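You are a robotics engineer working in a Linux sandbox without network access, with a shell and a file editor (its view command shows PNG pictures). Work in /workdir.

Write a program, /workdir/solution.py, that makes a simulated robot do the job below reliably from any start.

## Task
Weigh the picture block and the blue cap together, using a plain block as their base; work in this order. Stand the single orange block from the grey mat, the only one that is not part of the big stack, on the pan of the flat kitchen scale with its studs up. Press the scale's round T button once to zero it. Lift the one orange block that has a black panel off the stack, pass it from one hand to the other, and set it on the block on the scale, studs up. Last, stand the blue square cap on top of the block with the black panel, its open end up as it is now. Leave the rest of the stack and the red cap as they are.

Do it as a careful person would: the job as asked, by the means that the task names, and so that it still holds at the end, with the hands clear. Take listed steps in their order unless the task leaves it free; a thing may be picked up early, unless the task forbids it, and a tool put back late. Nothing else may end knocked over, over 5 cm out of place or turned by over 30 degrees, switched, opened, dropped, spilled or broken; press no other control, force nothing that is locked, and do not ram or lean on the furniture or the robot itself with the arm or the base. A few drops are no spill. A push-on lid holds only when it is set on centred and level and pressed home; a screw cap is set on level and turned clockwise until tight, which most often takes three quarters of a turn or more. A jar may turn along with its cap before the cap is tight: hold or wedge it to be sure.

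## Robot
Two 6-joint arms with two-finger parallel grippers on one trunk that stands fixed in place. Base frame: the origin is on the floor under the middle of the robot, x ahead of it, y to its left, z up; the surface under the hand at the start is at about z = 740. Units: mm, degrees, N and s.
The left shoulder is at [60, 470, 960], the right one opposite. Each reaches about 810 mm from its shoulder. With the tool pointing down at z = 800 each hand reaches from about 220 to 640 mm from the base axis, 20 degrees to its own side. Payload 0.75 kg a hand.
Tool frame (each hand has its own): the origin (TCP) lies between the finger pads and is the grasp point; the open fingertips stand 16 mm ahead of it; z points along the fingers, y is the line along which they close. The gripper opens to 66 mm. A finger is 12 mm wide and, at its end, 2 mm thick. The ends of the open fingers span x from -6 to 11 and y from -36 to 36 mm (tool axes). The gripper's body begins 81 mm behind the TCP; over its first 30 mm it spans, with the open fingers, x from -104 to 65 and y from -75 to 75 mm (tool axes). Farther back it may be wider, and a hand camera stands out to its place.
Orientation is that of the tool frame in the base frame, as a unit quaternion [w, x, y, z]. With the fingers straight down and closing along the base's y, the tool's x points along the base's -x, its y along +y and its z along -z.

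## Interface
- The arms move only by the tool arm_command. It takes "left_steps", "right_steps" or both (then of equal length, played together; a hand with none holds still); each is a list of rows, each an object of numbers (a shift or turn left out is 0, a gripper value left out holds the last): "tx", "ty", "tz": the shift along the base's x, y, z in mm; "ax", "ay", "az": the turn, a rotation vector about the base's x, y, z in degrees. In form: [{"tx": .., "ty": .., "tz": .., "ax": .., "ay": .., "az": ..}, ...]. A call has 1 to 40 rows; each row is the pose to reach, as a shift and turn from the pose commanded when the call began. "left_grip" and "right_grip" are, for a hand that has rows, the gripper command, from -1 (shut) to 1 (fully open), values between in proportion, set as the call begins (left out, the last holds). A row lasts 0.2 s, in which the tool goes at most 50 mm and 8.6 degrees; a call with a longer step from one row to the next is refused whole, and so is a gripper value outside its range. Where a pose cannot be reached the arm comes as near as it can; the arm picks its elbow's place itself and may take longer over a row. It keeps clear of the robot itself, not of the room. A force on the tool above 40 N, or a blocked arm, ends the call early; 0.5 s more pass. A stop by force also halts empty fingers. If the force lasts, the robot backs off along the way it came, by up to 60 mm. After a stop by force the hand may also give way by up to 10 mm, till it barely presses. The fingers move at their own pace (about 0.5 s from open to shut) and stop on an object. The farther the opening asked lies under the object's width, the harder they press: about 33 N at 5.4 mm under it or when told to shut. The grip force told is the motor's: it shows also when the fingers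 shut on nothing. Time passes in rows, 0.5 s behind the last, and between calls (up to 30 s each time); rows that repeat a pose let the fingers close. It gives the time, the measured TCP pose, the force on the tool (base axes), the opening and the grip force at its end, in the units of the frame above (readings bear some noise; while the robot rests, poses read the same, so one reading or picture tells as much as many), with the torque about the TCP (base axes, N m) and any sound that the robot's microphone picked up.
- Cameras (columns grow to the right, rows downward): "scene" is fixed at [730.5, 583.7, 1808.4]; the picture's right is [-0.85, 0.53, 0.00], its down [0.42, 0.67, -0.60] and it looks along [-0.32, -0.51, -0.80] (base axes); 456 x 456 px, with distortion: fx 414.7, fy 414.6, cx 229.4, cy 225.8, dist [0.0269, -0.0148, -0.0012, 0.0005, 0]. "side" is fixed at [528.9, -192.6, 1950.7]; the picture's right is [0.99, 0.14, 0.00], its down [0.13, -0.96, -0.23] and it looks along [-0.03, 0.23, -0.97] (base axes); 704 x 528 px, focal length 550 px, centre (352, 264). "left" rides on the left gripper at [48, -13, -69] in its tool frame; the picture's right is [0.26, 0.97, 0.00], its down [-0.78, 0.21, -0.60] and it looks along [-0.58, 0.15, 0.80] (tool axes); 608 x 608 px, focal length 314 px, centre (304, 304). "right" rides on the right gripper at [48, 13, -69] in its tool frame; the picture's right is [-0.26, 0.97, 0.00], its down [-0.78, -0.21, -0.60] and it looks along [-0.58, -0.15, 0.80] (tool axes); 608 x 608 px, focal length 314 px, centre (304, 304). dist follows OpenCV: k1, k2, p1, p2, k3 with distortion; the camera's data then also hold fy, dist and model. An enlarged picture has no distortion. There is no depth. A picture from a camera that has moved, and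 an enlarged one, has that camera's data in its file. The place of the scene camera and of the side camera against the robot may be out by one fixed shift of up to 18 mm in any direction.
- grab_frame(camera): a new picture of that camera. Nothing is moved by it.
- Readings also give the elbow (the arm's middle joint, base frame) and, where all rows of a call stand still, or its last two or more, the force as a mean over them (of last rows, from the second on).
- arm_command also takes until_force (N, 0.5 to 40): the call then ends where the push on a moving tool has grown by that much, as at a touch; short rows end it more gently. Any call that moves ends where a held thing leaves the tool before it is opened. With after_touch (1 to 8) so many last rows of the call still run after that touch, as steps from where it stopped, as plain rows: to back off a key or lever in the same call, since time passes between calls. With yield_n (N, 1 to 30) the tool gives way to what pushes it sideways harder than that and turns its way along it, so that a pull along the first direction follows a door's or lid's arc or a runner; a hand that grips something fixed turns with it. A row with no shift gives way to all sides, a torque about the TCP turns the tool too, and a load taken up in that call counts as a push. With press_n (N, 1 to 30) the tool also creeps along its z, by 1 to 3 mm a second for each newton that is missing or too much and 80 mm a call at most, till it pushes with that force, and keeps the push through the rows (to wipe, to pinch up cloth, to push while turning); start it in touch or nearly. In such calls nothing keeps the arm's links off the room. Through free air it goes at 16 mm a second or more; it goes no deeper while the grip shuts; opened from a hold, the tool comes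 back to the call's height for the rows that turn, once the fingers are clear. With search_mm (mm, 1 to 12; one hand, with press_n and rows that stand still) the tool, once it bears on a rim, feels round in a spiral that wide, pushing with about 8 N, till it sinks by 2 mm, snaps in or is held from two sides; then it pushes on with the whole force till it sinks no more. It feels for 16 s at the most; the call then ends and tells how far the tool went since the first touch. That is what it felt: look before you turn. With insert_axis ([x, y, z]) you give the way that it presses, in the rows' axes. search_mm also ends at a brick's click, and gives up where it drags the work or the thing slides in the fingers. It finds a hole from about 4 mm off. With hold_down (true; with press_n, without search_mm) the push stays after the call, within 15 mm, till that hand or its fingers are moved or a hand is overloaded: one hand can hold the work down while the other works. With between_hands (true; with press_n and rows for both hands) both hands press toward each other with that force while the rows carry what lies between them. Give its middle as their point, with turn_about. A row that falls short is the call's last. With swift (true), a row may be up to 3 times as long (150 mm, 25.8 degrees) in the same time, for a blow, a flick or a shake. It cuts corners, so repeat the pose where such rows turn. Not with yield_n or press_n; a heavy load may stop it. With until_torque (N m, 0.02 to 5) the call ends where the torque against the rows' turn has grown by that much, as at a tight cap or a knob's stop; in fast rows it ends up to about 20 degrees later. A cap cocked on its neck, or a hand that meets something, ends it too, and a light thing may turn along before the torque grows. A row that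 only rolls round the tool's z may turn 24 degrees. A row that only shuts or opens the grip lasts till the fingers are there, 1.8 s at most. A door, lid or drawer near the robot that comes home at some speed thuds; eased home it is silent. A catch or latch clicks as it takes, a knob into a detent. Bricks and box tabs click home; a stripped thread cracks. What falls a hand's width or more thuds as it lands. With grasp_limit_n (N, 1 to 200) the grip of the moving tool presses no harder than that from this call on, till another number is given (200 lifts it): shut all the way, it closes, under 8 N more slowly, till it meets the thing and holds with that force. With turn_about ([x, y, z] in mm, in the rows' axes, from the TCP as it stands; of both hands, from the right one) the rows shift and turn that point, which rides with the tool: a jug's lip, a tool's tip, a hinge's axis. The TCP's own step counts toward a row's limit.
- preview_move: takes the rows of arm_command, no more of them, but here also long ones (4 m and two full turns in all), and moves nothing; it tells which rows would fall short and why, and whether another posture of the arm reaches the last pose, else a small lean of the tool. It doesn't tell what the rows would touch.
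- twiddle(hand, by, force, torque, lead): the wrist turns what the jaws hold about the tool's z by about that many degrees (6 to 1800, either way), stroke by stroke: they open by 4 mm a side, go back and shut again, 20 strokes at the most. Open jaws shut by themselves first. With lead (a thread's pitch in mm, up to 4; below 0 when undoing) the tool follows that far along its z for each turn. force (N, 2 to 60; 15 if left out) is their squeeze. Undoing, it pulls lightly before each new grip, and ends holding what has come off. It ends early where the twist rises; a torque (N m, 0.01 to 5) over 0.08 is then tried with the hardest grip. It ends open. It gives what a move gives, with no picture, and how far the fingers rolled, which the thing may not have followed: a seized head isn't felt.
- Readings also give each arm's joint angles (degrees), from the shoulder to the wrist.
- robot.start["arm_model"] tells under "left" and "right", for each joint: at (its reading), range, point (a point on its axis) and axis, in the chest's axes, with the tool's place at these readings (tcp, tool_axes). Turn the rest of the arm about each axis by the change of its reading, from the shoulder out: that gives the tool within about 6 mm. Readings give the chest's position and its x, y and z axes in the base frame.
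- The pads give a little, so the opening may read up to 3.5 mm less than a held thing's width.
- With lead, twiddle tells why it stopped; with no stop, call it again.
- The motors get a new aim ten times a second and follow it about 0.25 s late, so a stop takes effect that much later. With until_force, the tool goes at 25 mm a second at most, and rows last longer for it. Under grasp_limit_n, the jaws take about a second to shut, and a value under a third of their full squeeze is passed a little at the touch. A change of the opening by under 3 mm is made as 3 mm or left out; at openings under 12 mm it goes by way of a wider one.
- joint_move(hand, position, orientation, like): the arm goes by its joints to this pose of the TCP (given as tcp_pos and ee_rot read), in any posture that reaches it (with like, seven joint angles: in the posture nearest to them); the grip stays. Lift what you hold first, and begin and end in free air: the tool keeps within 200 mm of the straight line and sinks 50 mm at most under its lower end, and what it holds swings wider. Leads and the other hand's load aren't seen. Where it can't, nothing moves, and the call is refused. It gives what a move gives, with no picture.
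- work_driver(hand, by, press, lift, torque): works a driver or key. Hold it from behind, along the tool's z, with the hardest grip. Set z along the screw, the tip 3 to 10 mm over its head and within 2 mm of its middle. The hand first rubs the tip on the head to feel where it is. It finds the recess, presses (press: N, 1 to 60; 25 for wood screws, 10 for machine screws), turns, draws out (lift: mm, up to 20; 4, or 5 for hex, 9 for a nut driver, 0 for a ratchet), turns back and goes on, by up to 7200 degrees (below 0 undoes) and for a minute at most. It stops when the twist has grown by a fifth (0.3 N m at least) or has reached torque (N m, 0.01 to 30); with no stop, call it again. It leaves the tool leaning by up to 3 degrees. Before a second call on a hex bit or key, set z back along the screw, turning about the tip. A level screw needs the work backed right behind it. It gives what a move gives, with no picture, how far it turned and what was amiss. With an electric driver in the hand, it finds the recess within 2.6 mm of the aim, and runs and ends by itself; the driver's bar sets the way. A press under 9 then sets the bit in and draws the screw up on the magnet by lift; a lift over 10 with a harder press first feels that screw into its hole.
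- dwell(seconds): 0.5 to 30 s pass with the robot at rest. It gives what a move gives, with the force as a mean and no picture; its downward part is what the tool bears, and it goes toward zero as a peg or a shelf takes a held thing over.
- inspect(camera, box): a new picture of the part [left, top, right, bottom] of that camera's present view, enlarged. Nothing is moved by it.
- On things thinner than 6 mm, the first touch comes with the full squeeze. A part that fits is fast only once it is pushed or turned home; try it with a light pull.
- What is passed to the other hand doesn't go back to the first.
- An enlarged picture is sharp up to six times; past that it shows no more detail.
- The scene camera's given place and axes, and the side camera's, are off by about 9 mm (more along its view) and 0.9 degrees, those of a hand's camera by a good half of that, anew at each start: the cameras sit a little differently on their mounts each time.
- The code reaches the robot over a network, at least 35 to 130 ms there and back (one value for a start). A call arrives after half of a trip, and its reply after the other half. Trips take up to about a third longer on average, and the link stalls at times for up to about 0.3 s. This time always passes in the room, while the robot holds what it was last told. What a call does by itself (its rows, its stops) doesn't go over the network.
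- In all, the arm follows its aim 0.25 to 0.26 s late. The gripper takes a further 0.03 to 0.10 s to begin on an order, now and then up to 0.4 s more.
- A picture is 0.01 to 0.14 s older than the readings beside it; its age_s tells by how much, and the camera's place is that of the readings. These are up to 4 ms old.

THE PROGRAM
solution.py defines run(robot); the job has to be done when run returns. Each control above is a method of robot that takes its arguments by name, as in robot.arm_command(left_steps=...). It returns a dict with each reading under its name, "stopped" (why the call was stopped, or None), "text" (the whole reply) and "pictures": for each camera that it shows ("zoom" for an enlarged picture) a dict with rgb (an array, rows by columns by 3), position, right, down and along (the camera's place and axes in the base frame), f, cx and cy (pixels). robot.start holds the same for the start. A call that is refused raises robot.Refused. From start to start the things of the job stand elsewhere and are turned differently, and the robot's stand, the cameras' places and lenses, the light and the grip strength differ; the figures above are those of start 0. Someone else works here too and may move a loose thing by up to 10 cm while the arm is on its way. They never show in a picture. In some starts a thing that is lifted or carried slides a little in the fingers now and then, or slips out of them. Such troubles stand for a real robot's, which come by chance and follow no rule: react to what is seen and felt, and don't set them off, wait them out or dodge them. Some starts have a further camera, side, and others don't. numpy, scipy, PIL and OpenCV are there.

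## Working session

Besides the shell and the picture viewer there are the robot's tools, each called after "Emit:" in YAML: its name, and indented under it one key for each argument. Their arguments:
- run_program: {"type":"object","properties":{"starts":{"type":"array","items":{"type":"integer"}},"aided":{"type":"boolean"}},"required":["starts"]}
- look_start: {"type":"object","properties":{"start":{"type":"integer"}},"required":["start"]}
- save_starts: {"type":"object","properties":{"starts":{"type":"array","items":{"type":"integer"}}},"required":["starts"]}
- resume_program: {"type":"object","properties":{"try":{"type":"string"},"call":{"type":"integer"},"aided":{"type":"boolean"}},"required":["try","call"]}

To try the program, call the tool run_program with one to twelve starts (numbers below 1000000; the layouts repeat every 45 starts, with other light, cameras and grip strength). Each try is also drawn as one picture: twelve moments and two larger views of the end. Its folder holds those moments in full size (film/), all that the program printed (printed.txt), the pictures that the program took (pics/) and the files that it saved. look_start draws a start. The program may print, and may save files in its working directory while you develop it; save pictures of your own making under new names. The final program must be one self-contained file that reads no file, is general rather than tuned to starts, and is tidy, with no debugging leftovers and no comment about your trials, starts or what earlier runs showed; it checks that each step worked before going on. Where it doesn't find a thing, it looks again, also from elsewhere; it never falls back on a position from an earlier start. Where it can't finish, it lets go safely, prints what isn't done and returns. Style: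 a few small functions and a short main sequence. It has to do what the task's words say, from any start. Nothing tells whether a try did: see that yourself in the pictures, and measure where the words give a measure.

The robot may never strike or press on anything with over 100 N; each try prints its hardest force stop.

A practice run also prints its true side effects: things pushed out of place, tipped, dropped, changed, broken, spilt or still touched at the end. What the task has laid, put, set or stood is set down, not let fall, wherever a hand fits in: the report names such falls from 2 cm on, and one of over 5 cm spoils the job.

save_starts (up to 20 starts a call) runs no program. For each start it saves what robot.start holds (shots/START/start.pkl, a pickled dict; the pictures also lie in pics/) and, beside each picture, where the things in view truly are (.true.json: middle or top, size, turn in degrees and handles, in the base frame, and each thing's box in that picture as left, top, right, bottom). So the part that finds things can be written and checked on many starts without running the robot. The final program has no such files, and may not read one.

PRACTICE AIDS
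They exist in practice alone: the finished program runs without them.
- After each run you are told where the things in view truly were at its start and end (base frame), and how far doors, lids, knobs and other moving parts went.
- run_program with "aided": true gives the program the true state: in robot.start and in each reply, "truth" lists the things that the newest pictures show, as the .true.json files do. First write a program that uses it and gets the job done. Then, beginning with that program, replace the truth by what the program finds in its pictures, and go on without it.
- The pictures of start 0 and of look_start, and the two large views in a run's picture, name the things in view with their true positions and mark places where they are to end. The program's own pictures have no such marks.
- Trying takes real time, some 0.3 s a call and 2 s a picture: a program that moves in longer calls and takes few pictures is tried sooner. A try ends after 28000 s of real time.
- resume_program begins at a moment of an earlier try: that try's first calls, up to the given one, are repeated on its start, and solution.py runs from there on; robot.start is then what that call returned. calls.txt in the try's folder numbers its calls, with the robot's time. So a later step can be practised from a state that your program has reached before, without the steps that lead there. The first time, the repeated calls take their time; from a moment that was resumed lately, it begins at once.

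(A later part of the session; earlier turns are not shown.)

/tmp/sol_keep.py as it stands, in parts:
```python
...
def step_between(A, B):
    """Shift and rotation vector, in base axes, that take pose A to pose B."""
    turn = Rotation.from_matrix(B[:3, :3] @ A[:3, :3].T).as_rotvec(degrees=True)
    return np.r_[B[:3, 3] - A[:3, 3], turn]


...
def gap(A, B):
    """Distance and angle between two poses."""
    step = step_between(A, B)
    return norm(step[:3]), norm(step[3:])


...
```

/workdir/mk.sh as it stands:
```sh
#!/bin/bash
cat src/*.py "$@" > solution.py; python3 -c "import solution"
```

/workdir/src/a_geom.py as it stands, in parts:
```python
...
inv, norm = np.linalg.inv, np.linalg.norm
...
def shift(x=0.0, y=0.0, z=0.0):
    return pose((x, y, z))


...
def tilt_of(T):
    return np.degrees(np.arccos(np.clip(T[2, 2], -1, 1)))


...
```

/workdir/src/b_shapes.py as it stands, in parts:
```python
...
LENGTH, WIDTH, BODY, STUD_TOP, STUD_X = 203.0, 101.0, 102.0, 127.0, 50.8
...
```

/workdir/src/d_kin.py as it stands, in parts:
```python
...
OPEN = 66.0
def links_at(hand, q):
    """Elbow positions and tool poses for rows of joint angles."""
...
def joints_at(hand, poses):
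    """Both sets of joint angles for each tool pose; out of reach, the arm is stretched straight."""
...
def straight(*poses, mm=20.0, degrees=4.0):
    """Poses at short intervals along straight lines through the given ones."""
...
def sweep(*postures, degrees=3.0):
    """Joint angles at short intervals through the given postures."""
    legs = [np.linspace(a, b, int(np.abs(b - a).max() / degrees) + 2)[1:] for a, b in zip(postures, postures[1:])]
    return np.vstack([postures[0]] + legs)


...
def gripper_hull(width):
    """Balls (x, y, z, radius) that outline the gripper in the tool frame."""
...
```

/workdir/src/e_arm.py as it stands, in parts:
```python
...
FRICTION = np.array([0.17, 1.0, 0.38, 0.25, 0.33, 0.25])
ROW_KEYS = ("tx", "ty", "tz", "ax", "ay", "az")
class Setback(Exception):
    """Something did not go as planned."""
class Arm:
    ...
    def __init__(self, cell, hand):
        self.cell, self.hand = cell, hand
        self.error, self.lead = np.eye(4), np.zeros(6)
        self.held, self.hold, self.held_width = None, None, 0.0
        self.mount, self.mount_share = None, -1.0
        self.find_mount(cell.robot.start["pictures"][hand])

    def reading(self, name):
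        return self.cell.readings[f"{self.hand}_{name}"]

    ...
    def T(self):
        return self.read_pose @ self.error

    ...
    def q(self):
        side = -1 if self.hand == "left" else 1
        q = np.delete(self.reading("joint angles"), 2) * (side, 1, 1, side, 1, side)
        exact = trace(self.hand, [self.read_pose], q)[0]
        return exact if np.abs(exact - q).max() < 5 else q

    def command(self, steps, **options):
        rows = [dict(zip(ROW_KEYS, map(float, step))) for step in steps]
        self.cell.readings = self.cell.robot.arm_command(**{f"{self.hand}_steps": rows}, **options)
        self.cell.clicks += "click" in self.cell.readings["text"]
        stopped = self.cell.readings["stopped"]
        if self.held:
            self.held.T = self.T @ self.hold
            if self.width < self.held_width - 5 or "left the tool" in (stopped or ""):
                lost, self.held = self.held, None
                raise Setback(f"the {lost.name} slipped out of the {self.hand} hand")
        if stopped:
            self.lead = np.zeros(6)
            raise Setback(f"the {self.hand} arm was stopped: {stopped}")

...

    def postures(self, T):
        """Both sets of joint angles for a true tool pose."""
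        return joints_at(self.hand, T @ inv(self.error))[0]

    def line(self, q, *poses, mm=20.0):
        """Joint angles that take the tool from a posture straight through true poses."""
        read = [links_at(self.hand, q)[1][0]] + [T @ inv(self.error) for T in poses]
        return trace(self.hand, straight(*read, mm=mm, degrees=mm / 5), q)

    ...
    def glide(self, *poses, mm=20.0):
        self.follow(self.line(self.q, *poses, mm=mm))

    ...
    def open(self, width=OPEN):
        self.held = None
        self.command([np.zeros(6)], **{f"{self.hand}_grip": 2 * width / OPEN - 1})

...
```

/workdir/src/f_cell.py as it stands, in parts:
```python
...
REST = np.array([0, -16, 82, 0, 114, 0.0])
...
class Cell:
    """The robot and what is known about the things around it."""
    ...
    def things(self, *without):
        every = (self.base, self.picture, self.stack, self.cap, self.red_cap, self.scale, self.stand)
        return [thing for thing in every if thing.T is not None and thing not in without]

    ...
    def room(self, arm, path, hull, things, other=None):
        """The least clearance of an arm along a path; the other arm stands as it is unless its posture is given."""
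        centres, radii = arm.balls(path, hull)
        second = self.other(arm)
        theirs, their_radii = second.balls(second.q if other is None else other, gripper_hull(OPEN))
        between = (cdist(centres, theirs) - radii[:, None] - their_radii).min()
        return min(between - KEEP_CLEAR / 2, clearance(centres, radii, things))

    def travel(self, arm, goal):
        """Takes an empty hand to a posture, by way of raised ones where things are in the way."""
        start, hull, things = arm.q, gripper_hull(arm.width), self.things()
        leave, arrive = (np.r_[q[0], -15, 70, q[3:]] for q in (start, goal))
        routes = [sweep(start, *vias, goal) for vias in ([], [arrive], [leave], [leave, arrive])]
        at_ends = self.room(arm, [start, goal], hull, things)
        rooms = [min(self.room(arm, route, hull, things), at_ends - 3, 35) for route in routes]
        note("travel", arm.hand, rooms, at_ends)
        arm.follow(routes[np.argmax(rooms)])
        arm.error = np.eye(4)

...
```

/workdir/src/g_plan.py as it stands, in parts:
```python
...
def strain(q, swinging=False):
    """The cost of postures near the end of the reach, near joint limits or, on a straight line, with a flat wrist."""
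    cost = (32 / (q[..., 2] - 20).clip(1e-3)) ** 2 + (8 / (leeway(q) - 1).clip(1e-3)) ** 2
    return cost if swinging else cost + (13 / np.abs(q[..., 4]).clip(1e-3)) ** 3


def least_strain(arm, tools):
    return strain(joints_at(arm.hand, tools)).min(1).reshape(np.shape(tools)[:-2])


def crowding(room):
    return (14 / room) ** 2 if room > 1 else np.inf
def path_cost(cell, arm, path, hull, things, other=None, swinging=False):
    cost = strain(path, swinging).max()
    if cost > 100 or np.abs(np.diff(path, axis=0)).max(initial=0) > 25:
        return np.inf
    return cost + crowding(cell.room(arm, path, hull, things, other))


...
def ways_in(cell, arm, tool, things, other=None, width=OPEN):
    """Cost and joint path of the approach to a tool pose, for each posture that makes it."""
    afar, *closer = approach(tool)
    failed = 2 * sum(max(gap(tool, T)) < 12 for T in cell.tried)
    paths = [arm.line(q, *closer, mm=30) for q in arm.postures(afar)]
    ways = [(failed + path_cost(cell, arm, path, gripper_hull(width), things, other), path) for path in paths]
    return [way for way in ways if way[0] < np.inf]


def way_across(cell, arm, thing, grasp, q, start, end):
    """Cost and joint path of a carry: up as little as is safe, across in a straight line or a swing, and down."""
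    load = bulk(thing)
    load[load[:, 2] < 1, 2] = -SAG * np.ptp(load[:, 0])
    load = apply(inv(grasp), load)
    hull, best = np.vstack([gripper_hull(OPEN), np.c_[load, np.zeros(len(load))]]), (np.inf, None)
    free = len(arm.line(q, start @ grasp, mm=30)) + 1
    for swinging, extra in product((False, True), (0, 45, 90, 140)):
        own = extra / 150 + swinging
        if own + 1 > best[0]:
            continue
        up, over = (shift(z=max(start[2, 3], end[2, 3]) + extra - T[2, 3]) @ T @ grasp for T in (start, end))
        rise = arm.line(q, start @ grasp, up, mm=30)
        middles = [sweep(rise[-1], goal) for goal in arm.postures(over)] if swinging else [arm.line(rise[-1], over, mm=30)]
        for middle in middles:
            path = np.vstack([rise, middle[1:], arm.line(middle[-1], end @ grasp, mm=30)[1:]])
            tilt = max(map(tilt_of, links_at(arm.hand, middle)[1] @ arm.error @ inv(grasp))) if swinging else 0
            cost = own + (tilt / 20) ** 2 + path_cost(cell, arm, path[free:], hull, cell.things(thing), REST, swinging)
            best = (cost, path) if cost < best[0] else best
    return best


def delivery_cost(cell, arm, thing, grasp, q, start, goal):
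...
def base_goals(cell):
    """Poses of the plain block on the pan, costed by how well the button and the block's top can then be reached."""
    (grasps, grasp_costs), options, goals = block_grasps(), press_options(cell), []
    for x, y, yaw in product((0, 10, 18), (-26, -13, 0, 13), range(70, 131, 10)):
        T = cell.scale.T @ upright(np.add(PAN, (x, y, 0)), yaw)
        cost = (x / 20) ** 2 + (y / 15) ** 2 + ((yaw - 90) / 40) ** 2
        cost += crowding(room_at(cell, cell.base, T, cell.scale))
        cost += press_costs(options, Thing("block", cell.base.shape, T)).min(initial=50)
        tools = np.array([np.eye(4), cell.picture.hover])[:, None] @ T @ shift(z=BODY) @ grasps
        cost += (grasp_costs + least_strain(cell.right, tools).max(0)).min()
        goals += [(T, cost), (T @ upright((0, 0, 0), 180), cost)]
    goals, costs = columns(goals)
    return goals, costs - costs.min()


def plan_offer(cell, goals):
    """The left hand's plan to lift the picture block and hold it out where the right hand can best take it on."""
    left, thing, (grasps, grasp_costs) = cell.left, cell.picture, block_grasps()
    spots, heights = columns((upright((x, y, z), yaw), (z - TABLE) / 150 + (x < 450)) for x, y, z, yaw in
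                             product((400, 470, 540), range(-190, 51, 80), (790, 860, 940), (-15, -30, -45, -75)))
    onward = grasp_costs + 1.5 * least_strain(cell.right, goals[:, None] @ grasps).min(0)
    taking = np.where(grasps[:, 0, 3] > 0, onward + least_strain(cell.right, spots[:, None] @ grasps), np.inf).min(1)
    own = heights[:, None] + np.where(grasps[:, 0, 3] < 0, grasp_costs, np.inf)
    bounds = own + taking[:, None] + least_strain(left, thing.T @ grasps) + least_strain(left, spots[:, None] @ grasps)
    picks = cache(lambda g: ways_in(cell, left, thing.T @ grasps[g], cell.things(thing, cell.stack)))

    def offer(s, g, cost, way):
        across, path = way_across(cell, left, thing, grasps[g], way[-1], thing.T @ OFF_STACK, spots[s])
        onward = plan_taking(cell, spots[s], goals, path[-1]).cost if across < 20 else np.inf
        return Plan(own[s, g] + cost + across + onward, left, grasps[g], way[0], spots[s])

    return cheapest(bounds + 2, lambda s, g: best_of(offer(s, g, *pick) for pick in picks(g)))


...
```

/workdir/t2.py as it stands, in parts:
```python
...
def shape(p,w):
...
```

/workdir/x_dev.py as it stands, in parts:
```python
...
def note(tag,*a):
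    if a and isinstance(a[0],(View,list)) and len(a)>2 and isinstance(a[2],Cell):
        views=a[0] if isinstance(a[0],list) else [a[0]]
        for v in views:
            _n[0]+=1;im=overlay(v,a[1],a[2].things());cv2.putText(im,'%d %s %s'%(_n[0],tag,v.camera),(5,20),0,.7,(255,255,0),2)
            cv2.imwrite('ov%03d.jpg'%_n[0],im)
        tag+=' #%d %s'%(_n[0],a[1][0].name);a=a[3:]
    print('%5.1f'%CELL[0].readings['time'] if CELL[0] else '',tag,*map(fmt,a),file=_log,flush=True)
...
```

```bash
cd /workdir; cat > ed.py <<'P'
def sub(f,a,b,n=1):
    f='/workdir/src/'+f if '/' not in f else f
    s=open(f).read(); assert a in s,(f,a); open(f,'w').write(s.replace(a,b) if n==0 else s.replace(a,b,n))
P
python3 - <<'P'
from ed import sub
sub('g_plan.py','''def least_strain(arm, tools):
    return strain(joints_at(arm.hand, tools)).min(1).reshape(np.shape(tools)[:-2])
''','''def least_strain(arm, tools):
    """About the least that it costs to be at each tool pose and a little above it."""
    costs = np.maximum(*(strain(joints_at(arm.hand, shift(z=up) @ tools)) for up in (0, 35)))
    return costs.min(1).reshape(np.shape(tools)[:-2])
''')
sub('g_plan.py','''        tools = np.array([np.eye(4), cell.picture.hover])[:, None] @ T @ shift(z=BODY) @ grasps
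        cost += (grasp_costs + least_strain(cell.right, tools).max(0)).min()
''','''        cost += (grasp_costs + least_strain(cell.right, T @ shift(z=STUD_TOP) @ grasps)).min()
''')
sub('a_geom.py','np.clip(T[2, 2], -1, 1)','np.clip(T[..., 2, 2], -1, 1)')
sub('g_plan.py','''    hull, best = np.vstack([gripper_hull(OPEN), np.c_[load, np.zeros(len(load))]]), (np.inf, None)
    free = len(arm.line(q, start @ grasp, mm=30)) + 1
    for swinging, extra in product((False, True), (0, 45, 90, 140)):
        own = extra / 150 + swinging
        if own + 1 > best[0]:
            continue
        up, over = (shift(z=max(start[2, 3], end[2, 3]) + extra - T[2, 3]) @ T @ grasp for T in (start, end))
        rise = arm.line(q, start @ grasp, up, mm=30)
        middles = [sweep(rise[-1], goal) for goal in arm.postures(over)] if swinging else [arm.line(rise[-1], over, mm=30)]
        for middle in middles:
            path = np.vstack([rise, middle[1:], arm.line(middle[-1], end @ grasp, mm=30)[1:]])
            tilt = max(map(tilt_of, links_at(arm.hand, middle)[1] @ arm.error @ inv(grasp))) if swinging else 0
            cost = own + (tilt / 20) ** 2 + path_cost(cell, arm, path[free:], hull, cell.things(thing), REST, swinging)
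            best = (cost, path) if cost < best[0] else best
    return best
''','''    hull, best = np.vstack([gripper_hull(OPEN), np.c_[load, np.zeros(len(load))]]), (np.inf, None)
    free = len(arm.line(q, start @ grasp)) + 1
    for extra in (0, 45, 90, 140):
        up, over = (shift(z=max(start[2, 3], end[2, 3]) + extra - T[2, 3]) @ T @ grasp for T in (start, end))
        if extra / 150 + max(0.8, strain(arm.postures(over), True).min()) > min(best[0], 100):
            continue
        rise = arm.line(q, start @ grasp, up)
        swings = [sweep(rise[-1], goal) for goal in arm.postures(over)]
        for swinging, middle in zip((False, True, True), [arm.line(rise[-1], over), *swings]):
            tilt = tilt_of(links_at(arm.hand, middle)[1] @ arm.error @ inv(grasp)).max()
            cost = extra / 150 + swinging * (1 + (tilt / 20) ** 2)
            if cost + strain(middle[1:], swinging).max() < min(best[0], 100):
                path = np.vstack([rise, middle[1:], arm.line(middle[-1], end @ grasp)[1:]])
                cost += path_cost(cell, arm, path[free:], hull, cell.things(thing), REST, swinging)
                best = (cost, path) if cost < best[0] else best
    return best
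''')
sub('g_plan.py',', mm=30)',')',0)
sub('e_arm.py','def line(self, q, *poses, mm=20.0):','def line(self, q, *poses, mm=30.0):')
sub('g_plan.py','for pick in picks(g)))','for pick in picks(g)), 100)')
P
./mk.sh x_dev.py; export OMP_NUM_THREADS=1; (python3 t13.py 0 15 > /tmp/p1.txt 2>&1 &) ; python3 t13.py 15 30 > /tmp/p2.txt 2>&1; sleep 5; cat /tmp/p1.txt /tmp/p2.txt
```

```text
 0 base 3.2 r a70u [10  0] 99 (1s) | press 1.9 r a5u | pass 7.6 l a70u [540 -30 860] -75 1.9 r s45u (8s) | cap 3.4 r s30u (0s)
 1 base 4.7 r s60u [10  0] 130 (1s) | press 1.8 l a5u | pass 8.6 l a70u [540  50 790] -75 4.0 r s60u (4s) | cap 2.8 l a30u (2s)
 2 base 3.1 r s60u [10  0] 119 (2s) | press 1.9 l a5u | pass 6.8 l a70u [ 470 -110  790] -29 3.3 r s60u (2s) | cap 5.8 r s0 via (11s)
 3 base 2.0 r s15u [10  0] 109 (2s) | press 2.1 r a5u | pass 6.7 l a70u [540 -30 790] -75 2.4 r s45u (3s) | cap 2.2 r s30d (3s)
 4 base 1.1 r s15d [10  0] 109 (1s) | press 2.1 r a5u | pass 6.6 l a70u [470 -30 790] -75 1.6 r s30u (1s) | cap 2.2 r s30u (4s)
 5 base 2.2 r s45u [0 0] 109 (2s) | press 2.2 l s15 | pass 8.4 l a70u [540  50 860] -75 2.7 r s60u (10s) | cap 7.7 r s45u (30s)
 6 base 1.6 r s15d [10  0] 109 (2s) | press 2.1 r a5u | pass 6.4 l a70u [470 -30 790] -75 1.6 r s30u (0s) | cap 2.1 r a30d (3s)
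 7 base 4.3 r a70u [10  0] 79 (1s) | press 2.2 l a15d | pass 8.7 l a70u [470 -30 860] -75 3.4 r a70u (2s) | cap 2.6 l s15u (1s)
 8 base 2.2 r s30d [10  0] 109 (2s) | press 2.0 r a5u | pass 6.9 l a70u [540 -30 790] -75 1.9 r s45u (2s) | cap 3.1 r s30u (1s)
 9 base 2.0 r s30d [10  0] 109 (4s) | press 2.1 r a5u | pass 6.7 l a70u [540 -30 790] -75 1.9 r s45u (3s) | cap 3.4 r s30u (2s)
10 base 2.5 r s45u [10  0] 119 (2s) | press 1.9 l a5u | pass 7.3 l a70u [540 -30 790] -75 2.6 r s60u (5s) | cap 4.6 l s45u (1s)
11 base 3.7 r a70u [18  0] 89 (1s) | press 2.2 l a5u | pass 9.1 l a70u [470 -30 860] -75 3.6 r a70u (2s) | cap 5.5 r a0 via (14s)
12 base 3.4 r s45d [10 13] 130 (2s) | press 9.2 r s35d | pass 6.9 l a70u [540 -30 790] -75 2.0 r s45u (3s) | cap 4.3 r s45u (0s)
13 base 7.0 r a70d [10  0] 89 (3s) | press 2.1 l s15 | pass 10.3 l a70u [ 470 -190  860] -75 3.6 r a70u (4s) | cap 5.6 l s45u (1s)
14 base 1.6 r s0 [10  0] 109 (2s) | press 2.1 r a5u | pass 6.7 l a70u [540 -30 790] -75 2.4 r s45u (3s) | cap 2.4 r s30d (2s)
15 base 1.2 r s30u [10  0] 100 (1s) | press 1.9 r a5u | pass 7.8 l a70u [540 -30 790] -75 2.5 r s45u (10s) | cap 3.5 r s30d (2s)
16 base 2.9 r s60u [10  0] 119 (1s) | press 1.9 l a5u | pass 8.0 l a70u [470 -30 790] -29 4.7 r s60u (3s) | cap 2.5 l a30u (2s)
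17 base 1.3 r s15u [10  0] 109 (2s) | press 2.1 r a5u | pass 6.7 l a70u [540 -30 790] -75 2.0 r s45u (3s) | cap 2.9 r s30d (1s)
18 base 2.6 r a70u [0 0] 100 (1s) | press 2.2 r s15 | pass 7.5 l a70u [540 -30 790] -75 2.0 r s45u (4s) | cap 3.5 r a45u (0s)
19 base 2.4 r s45u [10  0] 119 (1s) | press 1.9 l s5u | pass 8.7 l a55u [ 470 -110  790] -29 3.4 r s60u (2s) | cap 5.9 r a0 via (13s)
20 base 2.8 r s60u [0 0] 109 (2s) | press 2.2 l s15 | pass 8.5 l a70u [540  50 860] -75 2.7 r s60u (9s) | cap 10.7 r a45u (14s)
21 base 4.2 r a70d [10  0] 109 (1s) | press 2.3 l a5u | pass 7.0 l a70u [ 470 -110  790] -29 2.9 r s60u (3s) | cap 5.5 r s45u (0s)
22 base 2.9 r s60u [10  0] 109 (3s) | press 2.3 l a5u | pass 6.8 l a70u [ 470 -110  790] -29 3.0 r s60u (2s) | cap 5.8 r a45u (0s)
23 base 1.4 r s0 [10  0] 109 (1s) | press 2.1 r a5u | pass 6.6 l a70u [470 -30 790] -75 1.6 r s30u (1s) | cap 2.2 r a30u (5s)
24 base 3.5 r a70u [0 0] 99 (2s) | press 2.2 l s15 | pass 8.3 l a70u [540  50 860] -75 2.8 r s60u (9s) | cap 5.1 l s45u (1s)
25 base 5.6 r s30d via [400.   0.] -90 1.4 l s15d [10  0] 69 (9s) | press 6.2 l a5d | pass 13.6 l a55d [470 -30 790] -75 8.3 r a70u (1s) | cap 1.6 l s15u (2s)
26 base 1.3 r s15u [10  0] 100 (1s) | press 1.9 r a5u | pass 7.5 l a70u [540 -30 860] -75 1.8 r s45u (8s) | cap 3.1 r s30d (1s)
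27 base 2.4 r s45u [0 0] 99 (1s) | press 2.3 r s15 | pass 7.8 l a70u [540 -30 790] -75 2.2 r s45u (4s) | cap 5.3 r s45u (0s)
28 base 2.4 r s45u [10  0] 119 (1s) | press 1.9 l a5u | pass 8.7 l a55u [ 470 -110  790] -29 3.4 r s60u (2s) | cap 5.9 r s0 via (13s)
29 base 2.4 r s60u [10  0] 109 (2s) | press 2.0 l s5 | pass 8.4 l a70u [470 -30 940] -75 2.7 r s60u (20s) | cap 6.8 r a0 via (22s)
```

Emit:
run_program:
  starts: [24,25,20,5]
  aided: true

```text
start 24: the program ran to its end; ended at 241 s after 132 calls; force stops 0; side effects: star blockf2 is still touched; star blockf2 does not stay where it was left; picture: runs/020_start24/film.png
truly, at the start (base frame, mm): block middle [641.0, -268.0, 803.0], turned 84.0 degrees; scale pan top [398.0, 88.0, 758.0], turned -90.0 degrees; scale tare button middle [294.0, 33.0, 759.0], slid to -0.0 (shut 0.0, open 2.0); star block middle [744.0, 233.0, 962.0], turned -93.0 degrees; cap marker middle [282.0, -115.0, 787.0], turned -92.0 degrees; cap marker middle [390.0, 308.0, 787.0], turned -90.0 degrees
truly, at the end (base frame, mm): block middle [401.0, 87.0, 821.0], turned -169.0 degrees; scale tare button middle [294.0, 33.0, 759.0], slid to -0.0 (shut 0.0, open 2.0); star block middle [719.0, 100.0, 1229.0], turned -119.0 degrees; cap marker middle [282.0, -115.0, 787.0], turned -92.0 degrees; block middle [747.0, 336.0, 962.0], turned -93.0 degrees; block middle [743.0, 233.0, 860.0], turned -93.0 degrees; block middle [752.0, 439.0, 962.0], turned -93.0 degrees
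truly, parts that move: scale tare button slides from 0 (shut) to 2 (open) mm: -0 at the start, -0 to 2 on the way, -0 at the end
the right arm fell short by 231 mm and 89 degrees
the left arm fell short by 210 mm and 47 degrees
no hand can get at the picture block
no hand can get at the picture block
no hand can get at the picture block
no hand can get at the picture block
not done: pass_picture

start 25: the program ran to its end; ended at 441 s after 246 calls; force stops 0; side effects: none; picture: runs/020_start25/film.png
truly, at the start (base frame, mm): block middle [619.0, -177.0, 803.0], turned -137.0 degrees; scale pan top [398.0, 267.0, 758.0], turned -90.0 degrees; scale tare button middle [294.0, 212.0, 759.0], slid to -0.0 (shut 0.0, open 2.0); star block middle [744.0, 383.0, 962.0], turned -93.0 degrees; cap marker middle [257.0, 87.0, 787.0], turned -178.0 degrees
truly, at the end (base frame, mm): block middle [398.0, 252.0, 821.0], turned 170.0 degrees; scale tare button middle [294.0, 212.0, 759.0], slid to -0.0 (shut 0.0, open 2.0); star block middle [396.0, 251.0, 923.0], turned 171.0 degrees; cap marker middle [394.0, 251.0, 1034.0], turned -159.0 degrees; cap marker middle [390.0, 487.0, 787.0], turned -90.0 degrees
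truly, parts that move: scale tare button slides from 0 (shut) to 2 (open) mm: -0 at the start, -0 to 2 on the way, -0 at the end
the plain block slipped out of the right hand
the right arm fell short by 331 mm and 143 degrees
the right arm fell short by 143 mm and 105 degrees
the plain block slipped out of the left hand

start 20: the program ran to its end; ended at 544 s after 281 calls; force stops 0; side effects: none; picture: runs/020_start20/film.png
truly, at the start (base frame, mm): block middle [643.0, -383.0, 803.0], turned 50.0 degrees; scale pan top [398.0, 95.0, 758.0], turned -90.0 degrees; scale tare button middle [294.0, 40.0, 759.0], slid to -0.0 (shut 0.0, open 2.0); star block middle [744.0, 233.0, 962.0], turned -93.0 degrees; cap marker middle [326.0, -148.0, 787.0], turned -4.0 degrees; cap marker middle [390.0, 315.0, 787.0], turned -90.0 degrees
truly, at the end (base frame, mm): block middle [398.0, 94.0, 821.0], turned 20.0 degrees; scale tare button middle [294.0, 40.0, 759.0], slid to -0.0 (shut 0.0, open 2.0); star block middle [399.0, 94.0, 923.0], turned -160.0 degrees; cap marker middle [398.0, 93.0, 1034.0], turned -10.0 degrees
truly, parts that move: scale tare button slides from 0 (shut) to 2 (open) mm: -0 at the start, -0 to 2 on the way, -0 at the end
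the right arm fell short by 254 mm and 14 degrees
the right arm fell short by 514 mm and 117 degrees
the left arm fell short by 83 mm and 41 degrees
the left arm fell short by 514 mm and 124 degrees
the right arm fell short by 491 mm and 119 degrees

start 5: the program ran to its end; ended at 416 s after 208 calls; force stops 0; side effects: none; picture: runs/020_start5/film.png
truly, at the start (base frame, mm): block middle [622.0, -276.0, 803.0], turned -11.0 degrees; scale pan top [398.0, 89.0, 758.0], turned -90.0 degrees; scale tare button middle [294.0, 34.0, 759.0], slid to -0.0 (shut 0.0, open 2.0); star block middle [744.0, 233.0, 962.0], turned -93.0 degrees; cap marker middle [383.0, -117.0, 787.0], turned 92.0 degrees; cap marker middle [390.0, 309.0, 787.0], turned -90.0 degrees
truly, at the end (base frame, mm): block middle [409.0, 88.0, 821.0], turned 20.0 degrees; scale tare button middle [294.0, 34.0, 759.0], slid to -0.0 (shut 0.0, open 2.0); star block middle [408.0, 86.0, 923.0], turned -161.0 degrees; cap marker middle [410.0, 87.0, 1034.0], turned 81.0 degrees
truly, parts that move: scale tare button slides from 0 (shut) to 2 (open) mm: -0 at the start, -0 to 2 on the way, -0 at the end
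the left arm fell short by 86 mm and 41 degrees
the left arm fell short by 248 mm and 114 degrees
```

```bash
cd /workdir; grep -n -B3 SETBACK runs/020_start5/log.txt | cut -c1-220; ls runs/020_start5; grep -n -B3 SETBACK runs/020_start24/log.txt | cut -c1-220 | head -20; head -c 1500 runs/020_start5/calls.txt
```

```text
39-124.8 STEP pass_picture
40-124.8 plan picture block 8.08 left [-34.3  11.8  96.7 -98.1 -30.2 -92.6] [470. -30. 940.] False
41-124.8 travel left (35 35 35 35) 40.00
42:148.1 SETBACK the left arm fell short by 86 mm and 41 degrees ((block (409.00 88.00 821.00) 20.00 0) (star block (744.00 233.00 962.00) -93.00 0) (cap marker (383.00 -117.00 787.00) 92.00 0) (block (747.00 336.00 962.
--
64-250.9 sight #29 picture block 0.94 111 [-2.   1.3  1.4 -0.6 -0.4 -0.5]
65-258.6 gripped 51.80 26.10 [ 0.5 -0.2 -0.6 -0.1 -0.2 -0.3] [ 0.7 -0.1 -0.8 -0.2 -0.2 -0.4]
66-261.7 travel left (35 35 35 35) 40.00
67:269.2 SETBACK the left arm fell short by 248 mm and 114 degrees ((block (409.00 88.00 821.00) 20.00 0) (star block (466.00 -20.00 1008.00) -165.00 3) (cap marker (383.00 -117.00 787.00) 92.00 0) (scale (380.00 89.00 7
calls.txt
film
film.png
log.txt
ov001.jpg
ov002.jpg
ov003.jpg
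ov004.jpg
ov005.jpg
ov006.jpg
ov007.jpg
ov008.jpg
ov009.jpg
ov010.jpg
ov011.jpg
ov012.jpg
ov013.jpg
ov014.jpg
ov015.jpg
ov016.jpg
ov017.jpg
ov018.jpg
ov019.jpg
ov020.jpg
ov021.jpg
ov022.jpg
ov023.jpg
ov024.jpg
ov025.jpg
ov026.jpg
ov027.jpg
ov028.jpg
ov029.jpg
ov030.jpg
ov031.jpg
ov032.jpg
ov033.jpg
ov034.jpg
ov035.jpg
ov036.jpg
ov037.jpg
ov038.jpg
ov039.jpg
ov040.jpg
ov041.jpg
ov042.jpg
ov043.jpg
ov044.jpg
ov045.jpg
ov046.jpg
ov047.jpg
ov048.jpg
ov049.jpg
ov050.jpg
ov051.jpg
ov052.jpg
ov053.jpg
ov054.jpg
ov055.jpg
ov056.jpg
ov057.jpg
ov058.jpg
pics
printed.txt
solution.py
25- 87.9 truth plain block (401.00 87.00 821.00) -169.00 tilt 0 | est [403.9  89.1 821.4] -79.46 0.01
26- 87.9 travel left (35 35 35 35) 40.00
27- 95.7 travel right (35 35 35 35) 40.00
28:105.9 SETBACK the right arm fell short by 231 mm and 89 degrees ((block (401.00 87.00 821.00) -169.00 0) (star block (744.00 233.00 962.00) -93.00 0) (cap marker (282.00 -115.00 787.00) -92.00 0))
--
56-182.9 sight #30 picture block 0.93 82 [-1.4 -0.6  0.2  0.3 -0.2 -0.1]
57-188.0 gripped 51.80 33.30 [ 0.3  0.6 -0.8  0.   0.1  0.1] [ 1.6  0.7 -0.9  0.1  0.2  0.4]
58-191.0 carry 2.64 [-32.1  33.   61.4  59.9  33.1 111.4] [-23.7  28.   92.9  89.4 -46.7 111.9] 0.77
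59:197.9 SETBACK the left arm fell short by 210 mm and 47 degrees ((block (401.00 87.00 821.00) -169.00 0) (star block (724.00 104.00 1087.00) -119.00 12) (cap marker (282.00 -115.00 787.00) -92.00 0) (block (747.00 336.
--
65-204.4 travel right (35 35 35 35) 40.00
66-208.5 map #33 plain block ((0.70 265) (0.86 257) (0.71 175) (0.88 238)) ([406.6  89.  757.5] [ 287.  -113.5  739.4] [394.8 311.  740. ] [384.5  90.5 740.3])
67-208.5 plan picture block inf None None None False
68:208.5 SETBACK no hand can get at the picture block ((block (401.00 87.00 821.00) -169.00 0) (star block (718.00 100.00 1151.00) -120.00 13) (cap marker (282.00 -115.00 787.00) -92.00 0) (block (747.00 336.00 962.00) -
--
74-214.7 travel right (35 35 35 35) 40.00
75-219.0 map #36 plain block ((0.71 269) (0.85 255) (0.65 161) (0.90 238)) ([407.6  88.8 757.5] [ 287.7 -113.5  739.2] [395.3 311.8 740.7] [385.2  90.6 740. ])
76-219.0 plan picture block inf None None None False
77:219.0 SETBACK no hand can get at the picture block ((block (401.00 87.00 821.00) -169.00 0) (star block (718.00 102.00 1180.00) -119.00 12) (cap marker (282.00 -115.00 787.00) -92.00 0) (block (747.00 336.00 962.00) -
--
1 5.0 s arm_command
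2 5.0 s grab_frame
3 5.1 s grab_frame
4 18.2 s arm_command
5 18.2 s grab_frame
6 23.5 s arm_command
7 27.4 s arm_command
8 27.4 s grab_frame
9 31.6 s arm_command
10 41.2 s arm_command
11 41.3 s grab_frame
12 42.7 s arm_command
13 43.5 s arm_command
14 43.5 s grab_frame
15 44.3 s arm_command
16 45.1 s arm_command
17 45.8 s arm_command
18 46.6 s arm_command
19 47.3 s arm_command
20 48.9 s arm_command
21 49.7 s arm_command
22 51.1 s arm_command
23 52.7 s arm_command
24 61.3 s arm_command
25 62.9 s arm_command
26 69.8 s arm_command
27 69.8 s inspect
28 69.9 s inspect
29 70.0 s grab_frame
30 70.4 s grab_frame
31 71.3 s arm_command
32 72.1 s arm_command
33 72.2 s inspect
34 72.2 s inspect
35 72.2 s grab_frame
36 72.5 s grab_frame
37 74.1 s arm_command
38 74.2 s inspect
39 74.2 s inspect
40 74.3 s grab_frame
41 74.6 s grab_frame
42 76.4 s arm_command
43 78.5 s arm_command
44 78.6 s inspect
45 78.7 s inspect
46 78.7 s grab_frame
47 79.0 s grab_frame
48 86.2 s arm_command
49 94.2 s arm_command
50 96.0 s arm_command
51 101.1 s arm_command
52 101.1 s grab_frame
53 102.5 s arm_command
54 103.3 s arm_command
55 103.3 s grab_frame
56 104.1 s arm_command
57 104.9 s arm_command
58 105.6 s arm_command
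59 106.4 s arm_command
60 107.2 s arm_command
61 108.6 s arm_command
62 109.3 s arm_command
63 110.1 s arm_command
64 110.8 s arm_command
65 111.6 s arm_command
66 112.6 s arm_command
67 113.3 s arm_command
68 114.1 s arm_command
69 114.8 s arm_command
70 115.6 s arm_command
```

```bash
cd /workdir; grep -l joint_move *.py runs/*/calls.txt | head; grep -n joint_move x*.py | head; grep -h -B1 joint_move runs/*/calls.txt | head -20; for s in 20 25; do grep -B2 SETBACK runs/020_start$s/log.txt | cut -c1-170; done
```

```text
 41.5 gripped 52.60 32.80 [-0.4  0.1 -0.8  0.1  0.5 -0.2] [-0.1  0.4 -0.6  0.1  0.5  0. ]
 43.1 carry 1.64 [-10.   43.3  73.4  70.3  54.5  78.4] [ 66.8  35.9  81.6 104.7 -39.2  98.4] 0.60
 52.6 SETBACK the right arm fell short by 254 mm and 14 degrees ((block (616.00 -41.00 892.00) 33.00 5) (star block (744.00 233.00 962.00) -93.00 0) (cap marker (326.00 -
--
101.7 travel left (35 35 35 35) 40.00
109.2 travel right (35 35 35 35) 40.00
113.8 SETBACK the right arm fell short by 514 mm and 117 degrees ((block (398.00 94.00 821.00) 20.00 0) (star block (744.00 233.00 962.00) -93.00 0) (cap marker (326.00 -
--
172.2 plan picture block 7.73 left [-32.6  12.   96.5 -98.  -28.6 -92.1] [ 540. -110.  860.] False
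172.2 travel left (35 35 35 35) 40.00
193.2 SETBACK the left arm fell short by 83 mm and 41 degrees ((block (398.00 94.00 821.00) 20.00 0) (star block (744.00 233.00 962.00) -93.00 0) (cap marker (326.00 -148
--
294.5 gripped 52.30 32.80 [-0.2  0.3 -1.  -0.1  0.2 -0. ] [-0.3  1.6 -1.  -0.3  0.3  0.2]
297.6 travel left (35 35 35 35) 40.00
301.2 SETBACK the left arm fell short by 514 mm and 124 degrees ((block (398.00 94.00 821.00) 20.00 0) (star block (527.00 -116.00 913.00) -120.00 4) (cap marker (326.00 
--
363.6 travel left (35 35 35 35) 40.00
371.0 travel right (35 35 35 35) 40.00
376.2 SETBACK the right arm fell short by 491 mm and 119 degrees ((block (398.00 94.00 821.00) 20.00 0) (star block (399.00 94.00 923.00) -160.00 0) (cap marker (326.00 -
 57.4 gripped 51.90 29.20 [ 0.3  0.1 -0.4  0.1 -0.1 -0.1] [ 0.8  0.2 -0.3 -0.2  0.1 -0. ]
 59.0 carry 1.67 [14.9 34.7 89.2 90.5 21.4 74.7] [ 73.5  35.7  86.  111.1 -64.5 112.3] 0.69
 64.3 SETBACK the plain block slipped out of the right hand ((block (590.00 -89.00 803.00) -150.00 0) (star block (744.00 383.00 962.00) -93.00 0) (cap marker (257.00 87.
 68.6 travel right (35 35 35 35) 40.00
 72.0 SETBACK the right arm fell short by 331 mm and 143 degrees ((block (590.00 -89.00 803.00) -150.00 0) (star block (744.00 383.00 962.00) -93.00 0) (cap marker (257.0
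 72.8 travel right (35 35 35 35) 40.00
 80.7 SETBACK the right arm fell short by 143 mm and 105 degrees ((block (590.00 -89.00 803.00) -150.00 0) (star block (744.00 383.00 962.00) -93.00 0) (cap marker (257.0
--
128.2 sight #12 plain block 1.00 142 [-0.7  2.  -0.3 -0.6 -0.3 -0.1]
134.6 gripped 51.90 29.10 [-0.2 -0.  -0.6 -0.2 -0.   0.4] [ 0.4 -0.8 -0.6 -0.  -0.1  0.5]
136.8 SETBACK the plain block slipped out of the left hand ((block (585.00 -82.00 803.00) -150.00 0) (star block (744.00 383.00 962.00) -93.00 0) (cap marker (257.00 87.0
```

```bash
cd /workdir; cat > x8.py <<'P'
def jm(arm,q):
    T=links_at(arm.hand,q)[1][0];side=-1 if arm.hand=='left' else 1
    like=np.insert(np.array(q)*(side,1,1,side,1,side),2,0)
    t=arm.cell.readings['time']
    try:
        r=arm.cell.robot.joint_move(hand=arm.hand,position=T[:3,3].tolist(),orientation=np.roll(Rotation.from_matrix(T[:3,:3]).as_quat(),1).tolist(),like=like.tolist())
    except arm.cell.robot.Refused as e:
        print('refused',str(e)[:300]);return
    arm.cell.readings=r
    print(arm.hand,np.array(q),arm.q,'%.1fs'%(r['time']-t),r['stopped'],np.round(gap(T,arm.read_pose),1))
    return r
def run(robot):
    cell=Cell(robot);CELL[0]=cell
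    L,Rr=cell.left,cell.right
    r=jm(Rr,REST);print(r and r['text'][:200])
    g=np.array([-34.3,11.8,96.7,-98.1,-30.2,-92.6])
    jm(L,g);jm(L,REST)
    for q in np.linspace(REST,g,4)[1:]: jm(L,q)
    jm(L,np.array([-34.3,11.8,96.7,-60,25,-120]))
    jm(L,np.array([-34.3,11.8,96.7,60,-25,120]))
    jm(L,np.array([-34.3,11.8,96.7,60,0,120]))
    jm(L,REST)
    jm(Rr,np.array([66.8,25.9,75.6,104.7,-39.2,98.4]));jm(Rr,REST)
P
./mk.sh x_dev.py x8.py
```

```text
(no output)
```

Emit:
run_program:
  starts: [5]
  aided: true

```text
start 5: the program ran to its end; ended at 32 s after 12 calls; force stops 0; side effects: none; picture: runs/021_start5/film.png
truly, at the start (base frame, mm): block middle [622.0, -276.0, 803.0], turned -11.0 degrees; scale pan top [398.0, 89.0, 758.0], turned -90.0 degrees; scale tare button middle [294.0, 34.0, 759.0], slid to -0.0 (shut 0.0, open 2.0); star block middle [744.0, 233.0, 962.0], turned -93.0 degrees; cap marker middle [383.0, -117.0, 787.0], turned 92.0 degrees; cap marker middle [390.0, 309.0, 787.0], turned -90.0 degrees
truly, at the end (base frame, mm): block middle [622.0, -276.0, 803.0], turned -11.0 degrees; scale pan top [398.0, 89.0, 758.0], turned -90.0 degrees; scale tare button middle [294.0, 34.0, 759.0], slid to -0.0 (shut 0.0, open 2.0); star block middle [744.0, 233.0, 962.0], turned -93.0 degrees; cap marker middle [383.0, -117.0, 787.0], turned 92.0 degrees; cap marker middle [390.0, 309.0, 787.0], turned -90.0 degrees
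truly, parts that move: scale tare button slides from 0 (shut) to 2 (open) mm: -0 at the start, -0 to -0 on the way, -0 at the end
right [  0. -16.  82.   0. 114.   0.] [  0.4 -14.5  81.8  -0.1 114.3   0.5] 2.3s None [7.8 1.6]
time: 2.3
left_tcp_pos: [300.2, 470.0, 1157.9]
left_ee_rot: [-0.005, 0.002, 1.0, -0.001]
left_wrist_force: [0.8, -0.7, 0.6]
left_moment: [-0.03, 0.07, -0.02]
left_gripper_width: 66.0
left_grasp_force:
left [-34.3  11.8  96.7 -98.1 -30.2 -92.6] [-34.1  12.   96.7 -98.  -29.9 -92.4] 3.5s None [2.  0.4]
left [  0. -16.  82.   0. 114.   0.] [ -0.  -14.6  82.9  -0.3 113.8  -0.3] 3.6s None [11.5  2.1]
left [-11.4  -6.7  86.9 -32.7  65.9 -30.9] [-11.3  -6.7  86.8 -32.   66.4 -30.9] 1.7s None [2.9 0.8]
left [-22.9   2.5  91.8 -65.4  17.9 -61.7] [-22.5   2.8  91.4 -63.8  18.7 -62.5] 1.7s None [2.5 1. ]
left [-34.3  11.8  96.7 -98.1 -30.2 -92.6] [-34.   11.9  96.7 -97.8 -29.8 -92.6] 1.6s None [1.9 0.3]
left [ -34.3   11.8   96.7  -60.    25.  -120. ] [ -34.2   12.1   96.9  -60.4   24.6 -119.4] 1.9s None [3.7 0.3]
left [-34.3  11.8  96.7  60.  -25.  120. ] [-34.4  12.1  97.   60.7 -24.6 118.8] 3.8s None [7.4 1.3]
left [-34.3  11.8  96.7  60.    0.  120. ] [-34.3  12.2  96.6  60.9  -0.4 119.3] 1.2s None [2.9 0.4]
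left [  0. -16.  82.   0. 114.   0.] [ -0.2 -14.6  82.8   0.1 113.7   0.2] 3.0s None [11.4  2. ]
right [ 66.8  25.9  75.6 104.7 -39.2  98.4] [ 66.6  26.3  76.2 104.9 -39.1  98.1] 3.8s None [8.7 1.1]
right [  0. -16.  82.   0. 114.   0.] [  0.1 -14.6  82.1   0.3 113.6   0.1] 3.8s None [9.5 1.1]
```

```bash
cd /workdir; python3 - <<'P'
from ed import sub
sub('e_arm.py','''        self.cell, self.hand = cell, hand
''','''        self.cell, self.hand = cell, hand
        self.signs = np.array([-1, 1, 1, -1, 1, -1]) if hand == "left" else np.ones(6)
''')
sub('e_arm.py','''        side = -1 if self.hand == "left" else 1
        q = np.delete(self.reading("joint angles"), 2) * (side, 1, 1, side, 1, side)
''','''        q = np.delete(self.reading("joint angles"), 2) * self.signs
''')
s=open('src/e_arm.py').read()
a=s.index('    def command(self');b=s.index('    def postures(self')
s=s[:a]+'''    def check(self, reply):
        """Takes in the reply to a move; it is a setback if the load was lost or the move was stopped."""
        self.cell.readings, stopped = reply, reply["stopped"]
        self.cell.clicks += "click" in reply["text"]
        if self.held:
            self.held.T = self.T @ self.hold
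            if self.width < self.held_width - 5 or "left the tool" in (stopped or ""):
                lost, self.held = self.held, None
                raise Setback(f"the {lost.name} slipped out of the {self.hand} hand")
        if stopped:
            self.lead = np.zeros(6)
            raise Setback(f"the {self.hand} arm was stopped: {stopped}")

    def command(self, steps, **options):
        rows = [dict(zip(ROW_KEYS, map(float, step))) for step in steps]
        self.check(self.cell.robot.arm_command(**{f"{self.hand}_steps": rows}, **options))

    def swing(self, q):
        """Goes to a posture by the joints."""
        T = links_at(self.hand, q)[1][0]
        turn, like = np.roll(Rotation.from_matrix(T[:3, :3]).as_quat(), 1), np.insert(q * self.signs, 2, 0)
        self.check(self.cell.robot.joint_move(hand=self.hand, position=T[:3, 3].tolist(), orientation=turn.tolist(),
                                              like=like.tolist()))
        self.lead = np.clip(q - self.q, -FRICTION, FRICTION)

    def play(self, path):
        """Plays joint angles as rows, each joint led by as much as its friction holds it back."""
        aims = [path[0] + self.lead]
        for before, q in zip(path, path[1:]):
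            self.lead = np.clip(self.lead + 6 * (q - before), -FRICTION, FRICTION)
            aims.append(q + self.lead)
        poses = straight(*links_at(self.hand, aims)[1], mm=45, degrees=8)
        for first in range(0, len(poses) - 1, 40):
            self.command([step_between(poses[first], T) for T in poses[first + 1:first + 41]])
        distance, angle = gap(self.read_pose, links_at(self.hand, path[-1])[1][0])
        if distance > 35 or angle > 12:
            raise Setback(f"the {self.hand} arm fell short by {distance:.0f} mm and {angle:.0f} degrees")

    def follow(self, path):
        """Follows joint angles; rows can't take the wrist through its flat posture, so there the joints swing."""
        flat = np.flatnonzero(np.abs(path[:, 4]) < 12)
        if len(flat) and path[0, 4] * path[-1, 4] < 0:
            self.play(path[:flat[0] + 1])
            self.swing(path[flat[-1]])
            path = np.vstack([self.q, path[flat[-1]:]])
        self.play(path)

'''+s[b:]
open('src/e_arm.py','w').write(s)
sub('e_arm.py','self.follow(self.line(self.q, *poses, mm=mm))','self.play(self.line(self.q, *poses, mm=mm))')
sub('f_cell.py','''        routes = [sweep(start, *vias, goal) for vias in ([], [arrive], [leave], [leave, arrive])]
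        at_ends = self.room(arm, [start, goal], hull, things)
        rooms = [min(self.room(arm, route, hull, things), at_ends - 3, 35) for route in routes]
        note("travel", arm.hand, rooms, at_ends)
        arm.follow(routes[np.argmax(rooms)])
''','''        routes = [(start, *vias, goal) for vias in ([], [arrive], [leave], [leave, arrive])]
        enough = min(self.room(arm, [start, goal], hull, things) - 3, 35)
        rooms = [min(self.room(arm, sweep(*route), hull, things), enough) for route in routes]
        note("travel", arm.hand, rooms, enough)
        if max(rooms) < min(enough, 5) and goal is not REST:
            raise Setback(f"the {arm.hand} arm has no free way")
        for q in sweep(*routes[np.argmax(rooms)], degrees=60)[1:]:
            arm.swing(q)
''')
sub('g_plan.py','''    return cost if swinging else cost + (13 / np.abs(q[..., 4]).clip(1e-3)) ** 3
''','''    return cost + np.logical_not(swinging) * (13 / np.abs(q[..., 4]).clip(1e-3)) ** 3
''')
sub('g_plan.py','''                path = np.vstack([rise, middle[1:], arm.line(middle[-1], end @ grasp)[1:]])
                cost += path_cost(cell, arm, path[free:], hull, cell.things(thing), REST, swinging)
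''','''                legs = rise, middle[1:-1], arm.line(middle[-1], end @ grasp)
                path, swung = np.vstack(legs), np.repeat([False, swinging, False], [len(leg) for leg in legs])
                cost += path_cost(cell, arm, path[free:], hull, cell.things(thing), REST, swung[free:])
''')
P
grep -n "def plan_offer" -A32 src/g_plan.py | head -5
```

```text
220:def plan_offer(cell, goals):
221-    """The left hand's plan to lift the picture block and hold it out where the right hand can best take it on."""
222-    left, thing, (grasps, grasp_costs) = cell.left, cell.picture, block_grasps()
223-    spots, heights = columns((upright((x, y, z), yaw), (z - TABLE) / 150 + (x < 450)) for x, y, z, yaw in
224-                             product((400, 470, 540), range(-190, 51, 80), (790, 860, 940), (-15, -30, -45, -75)))
```

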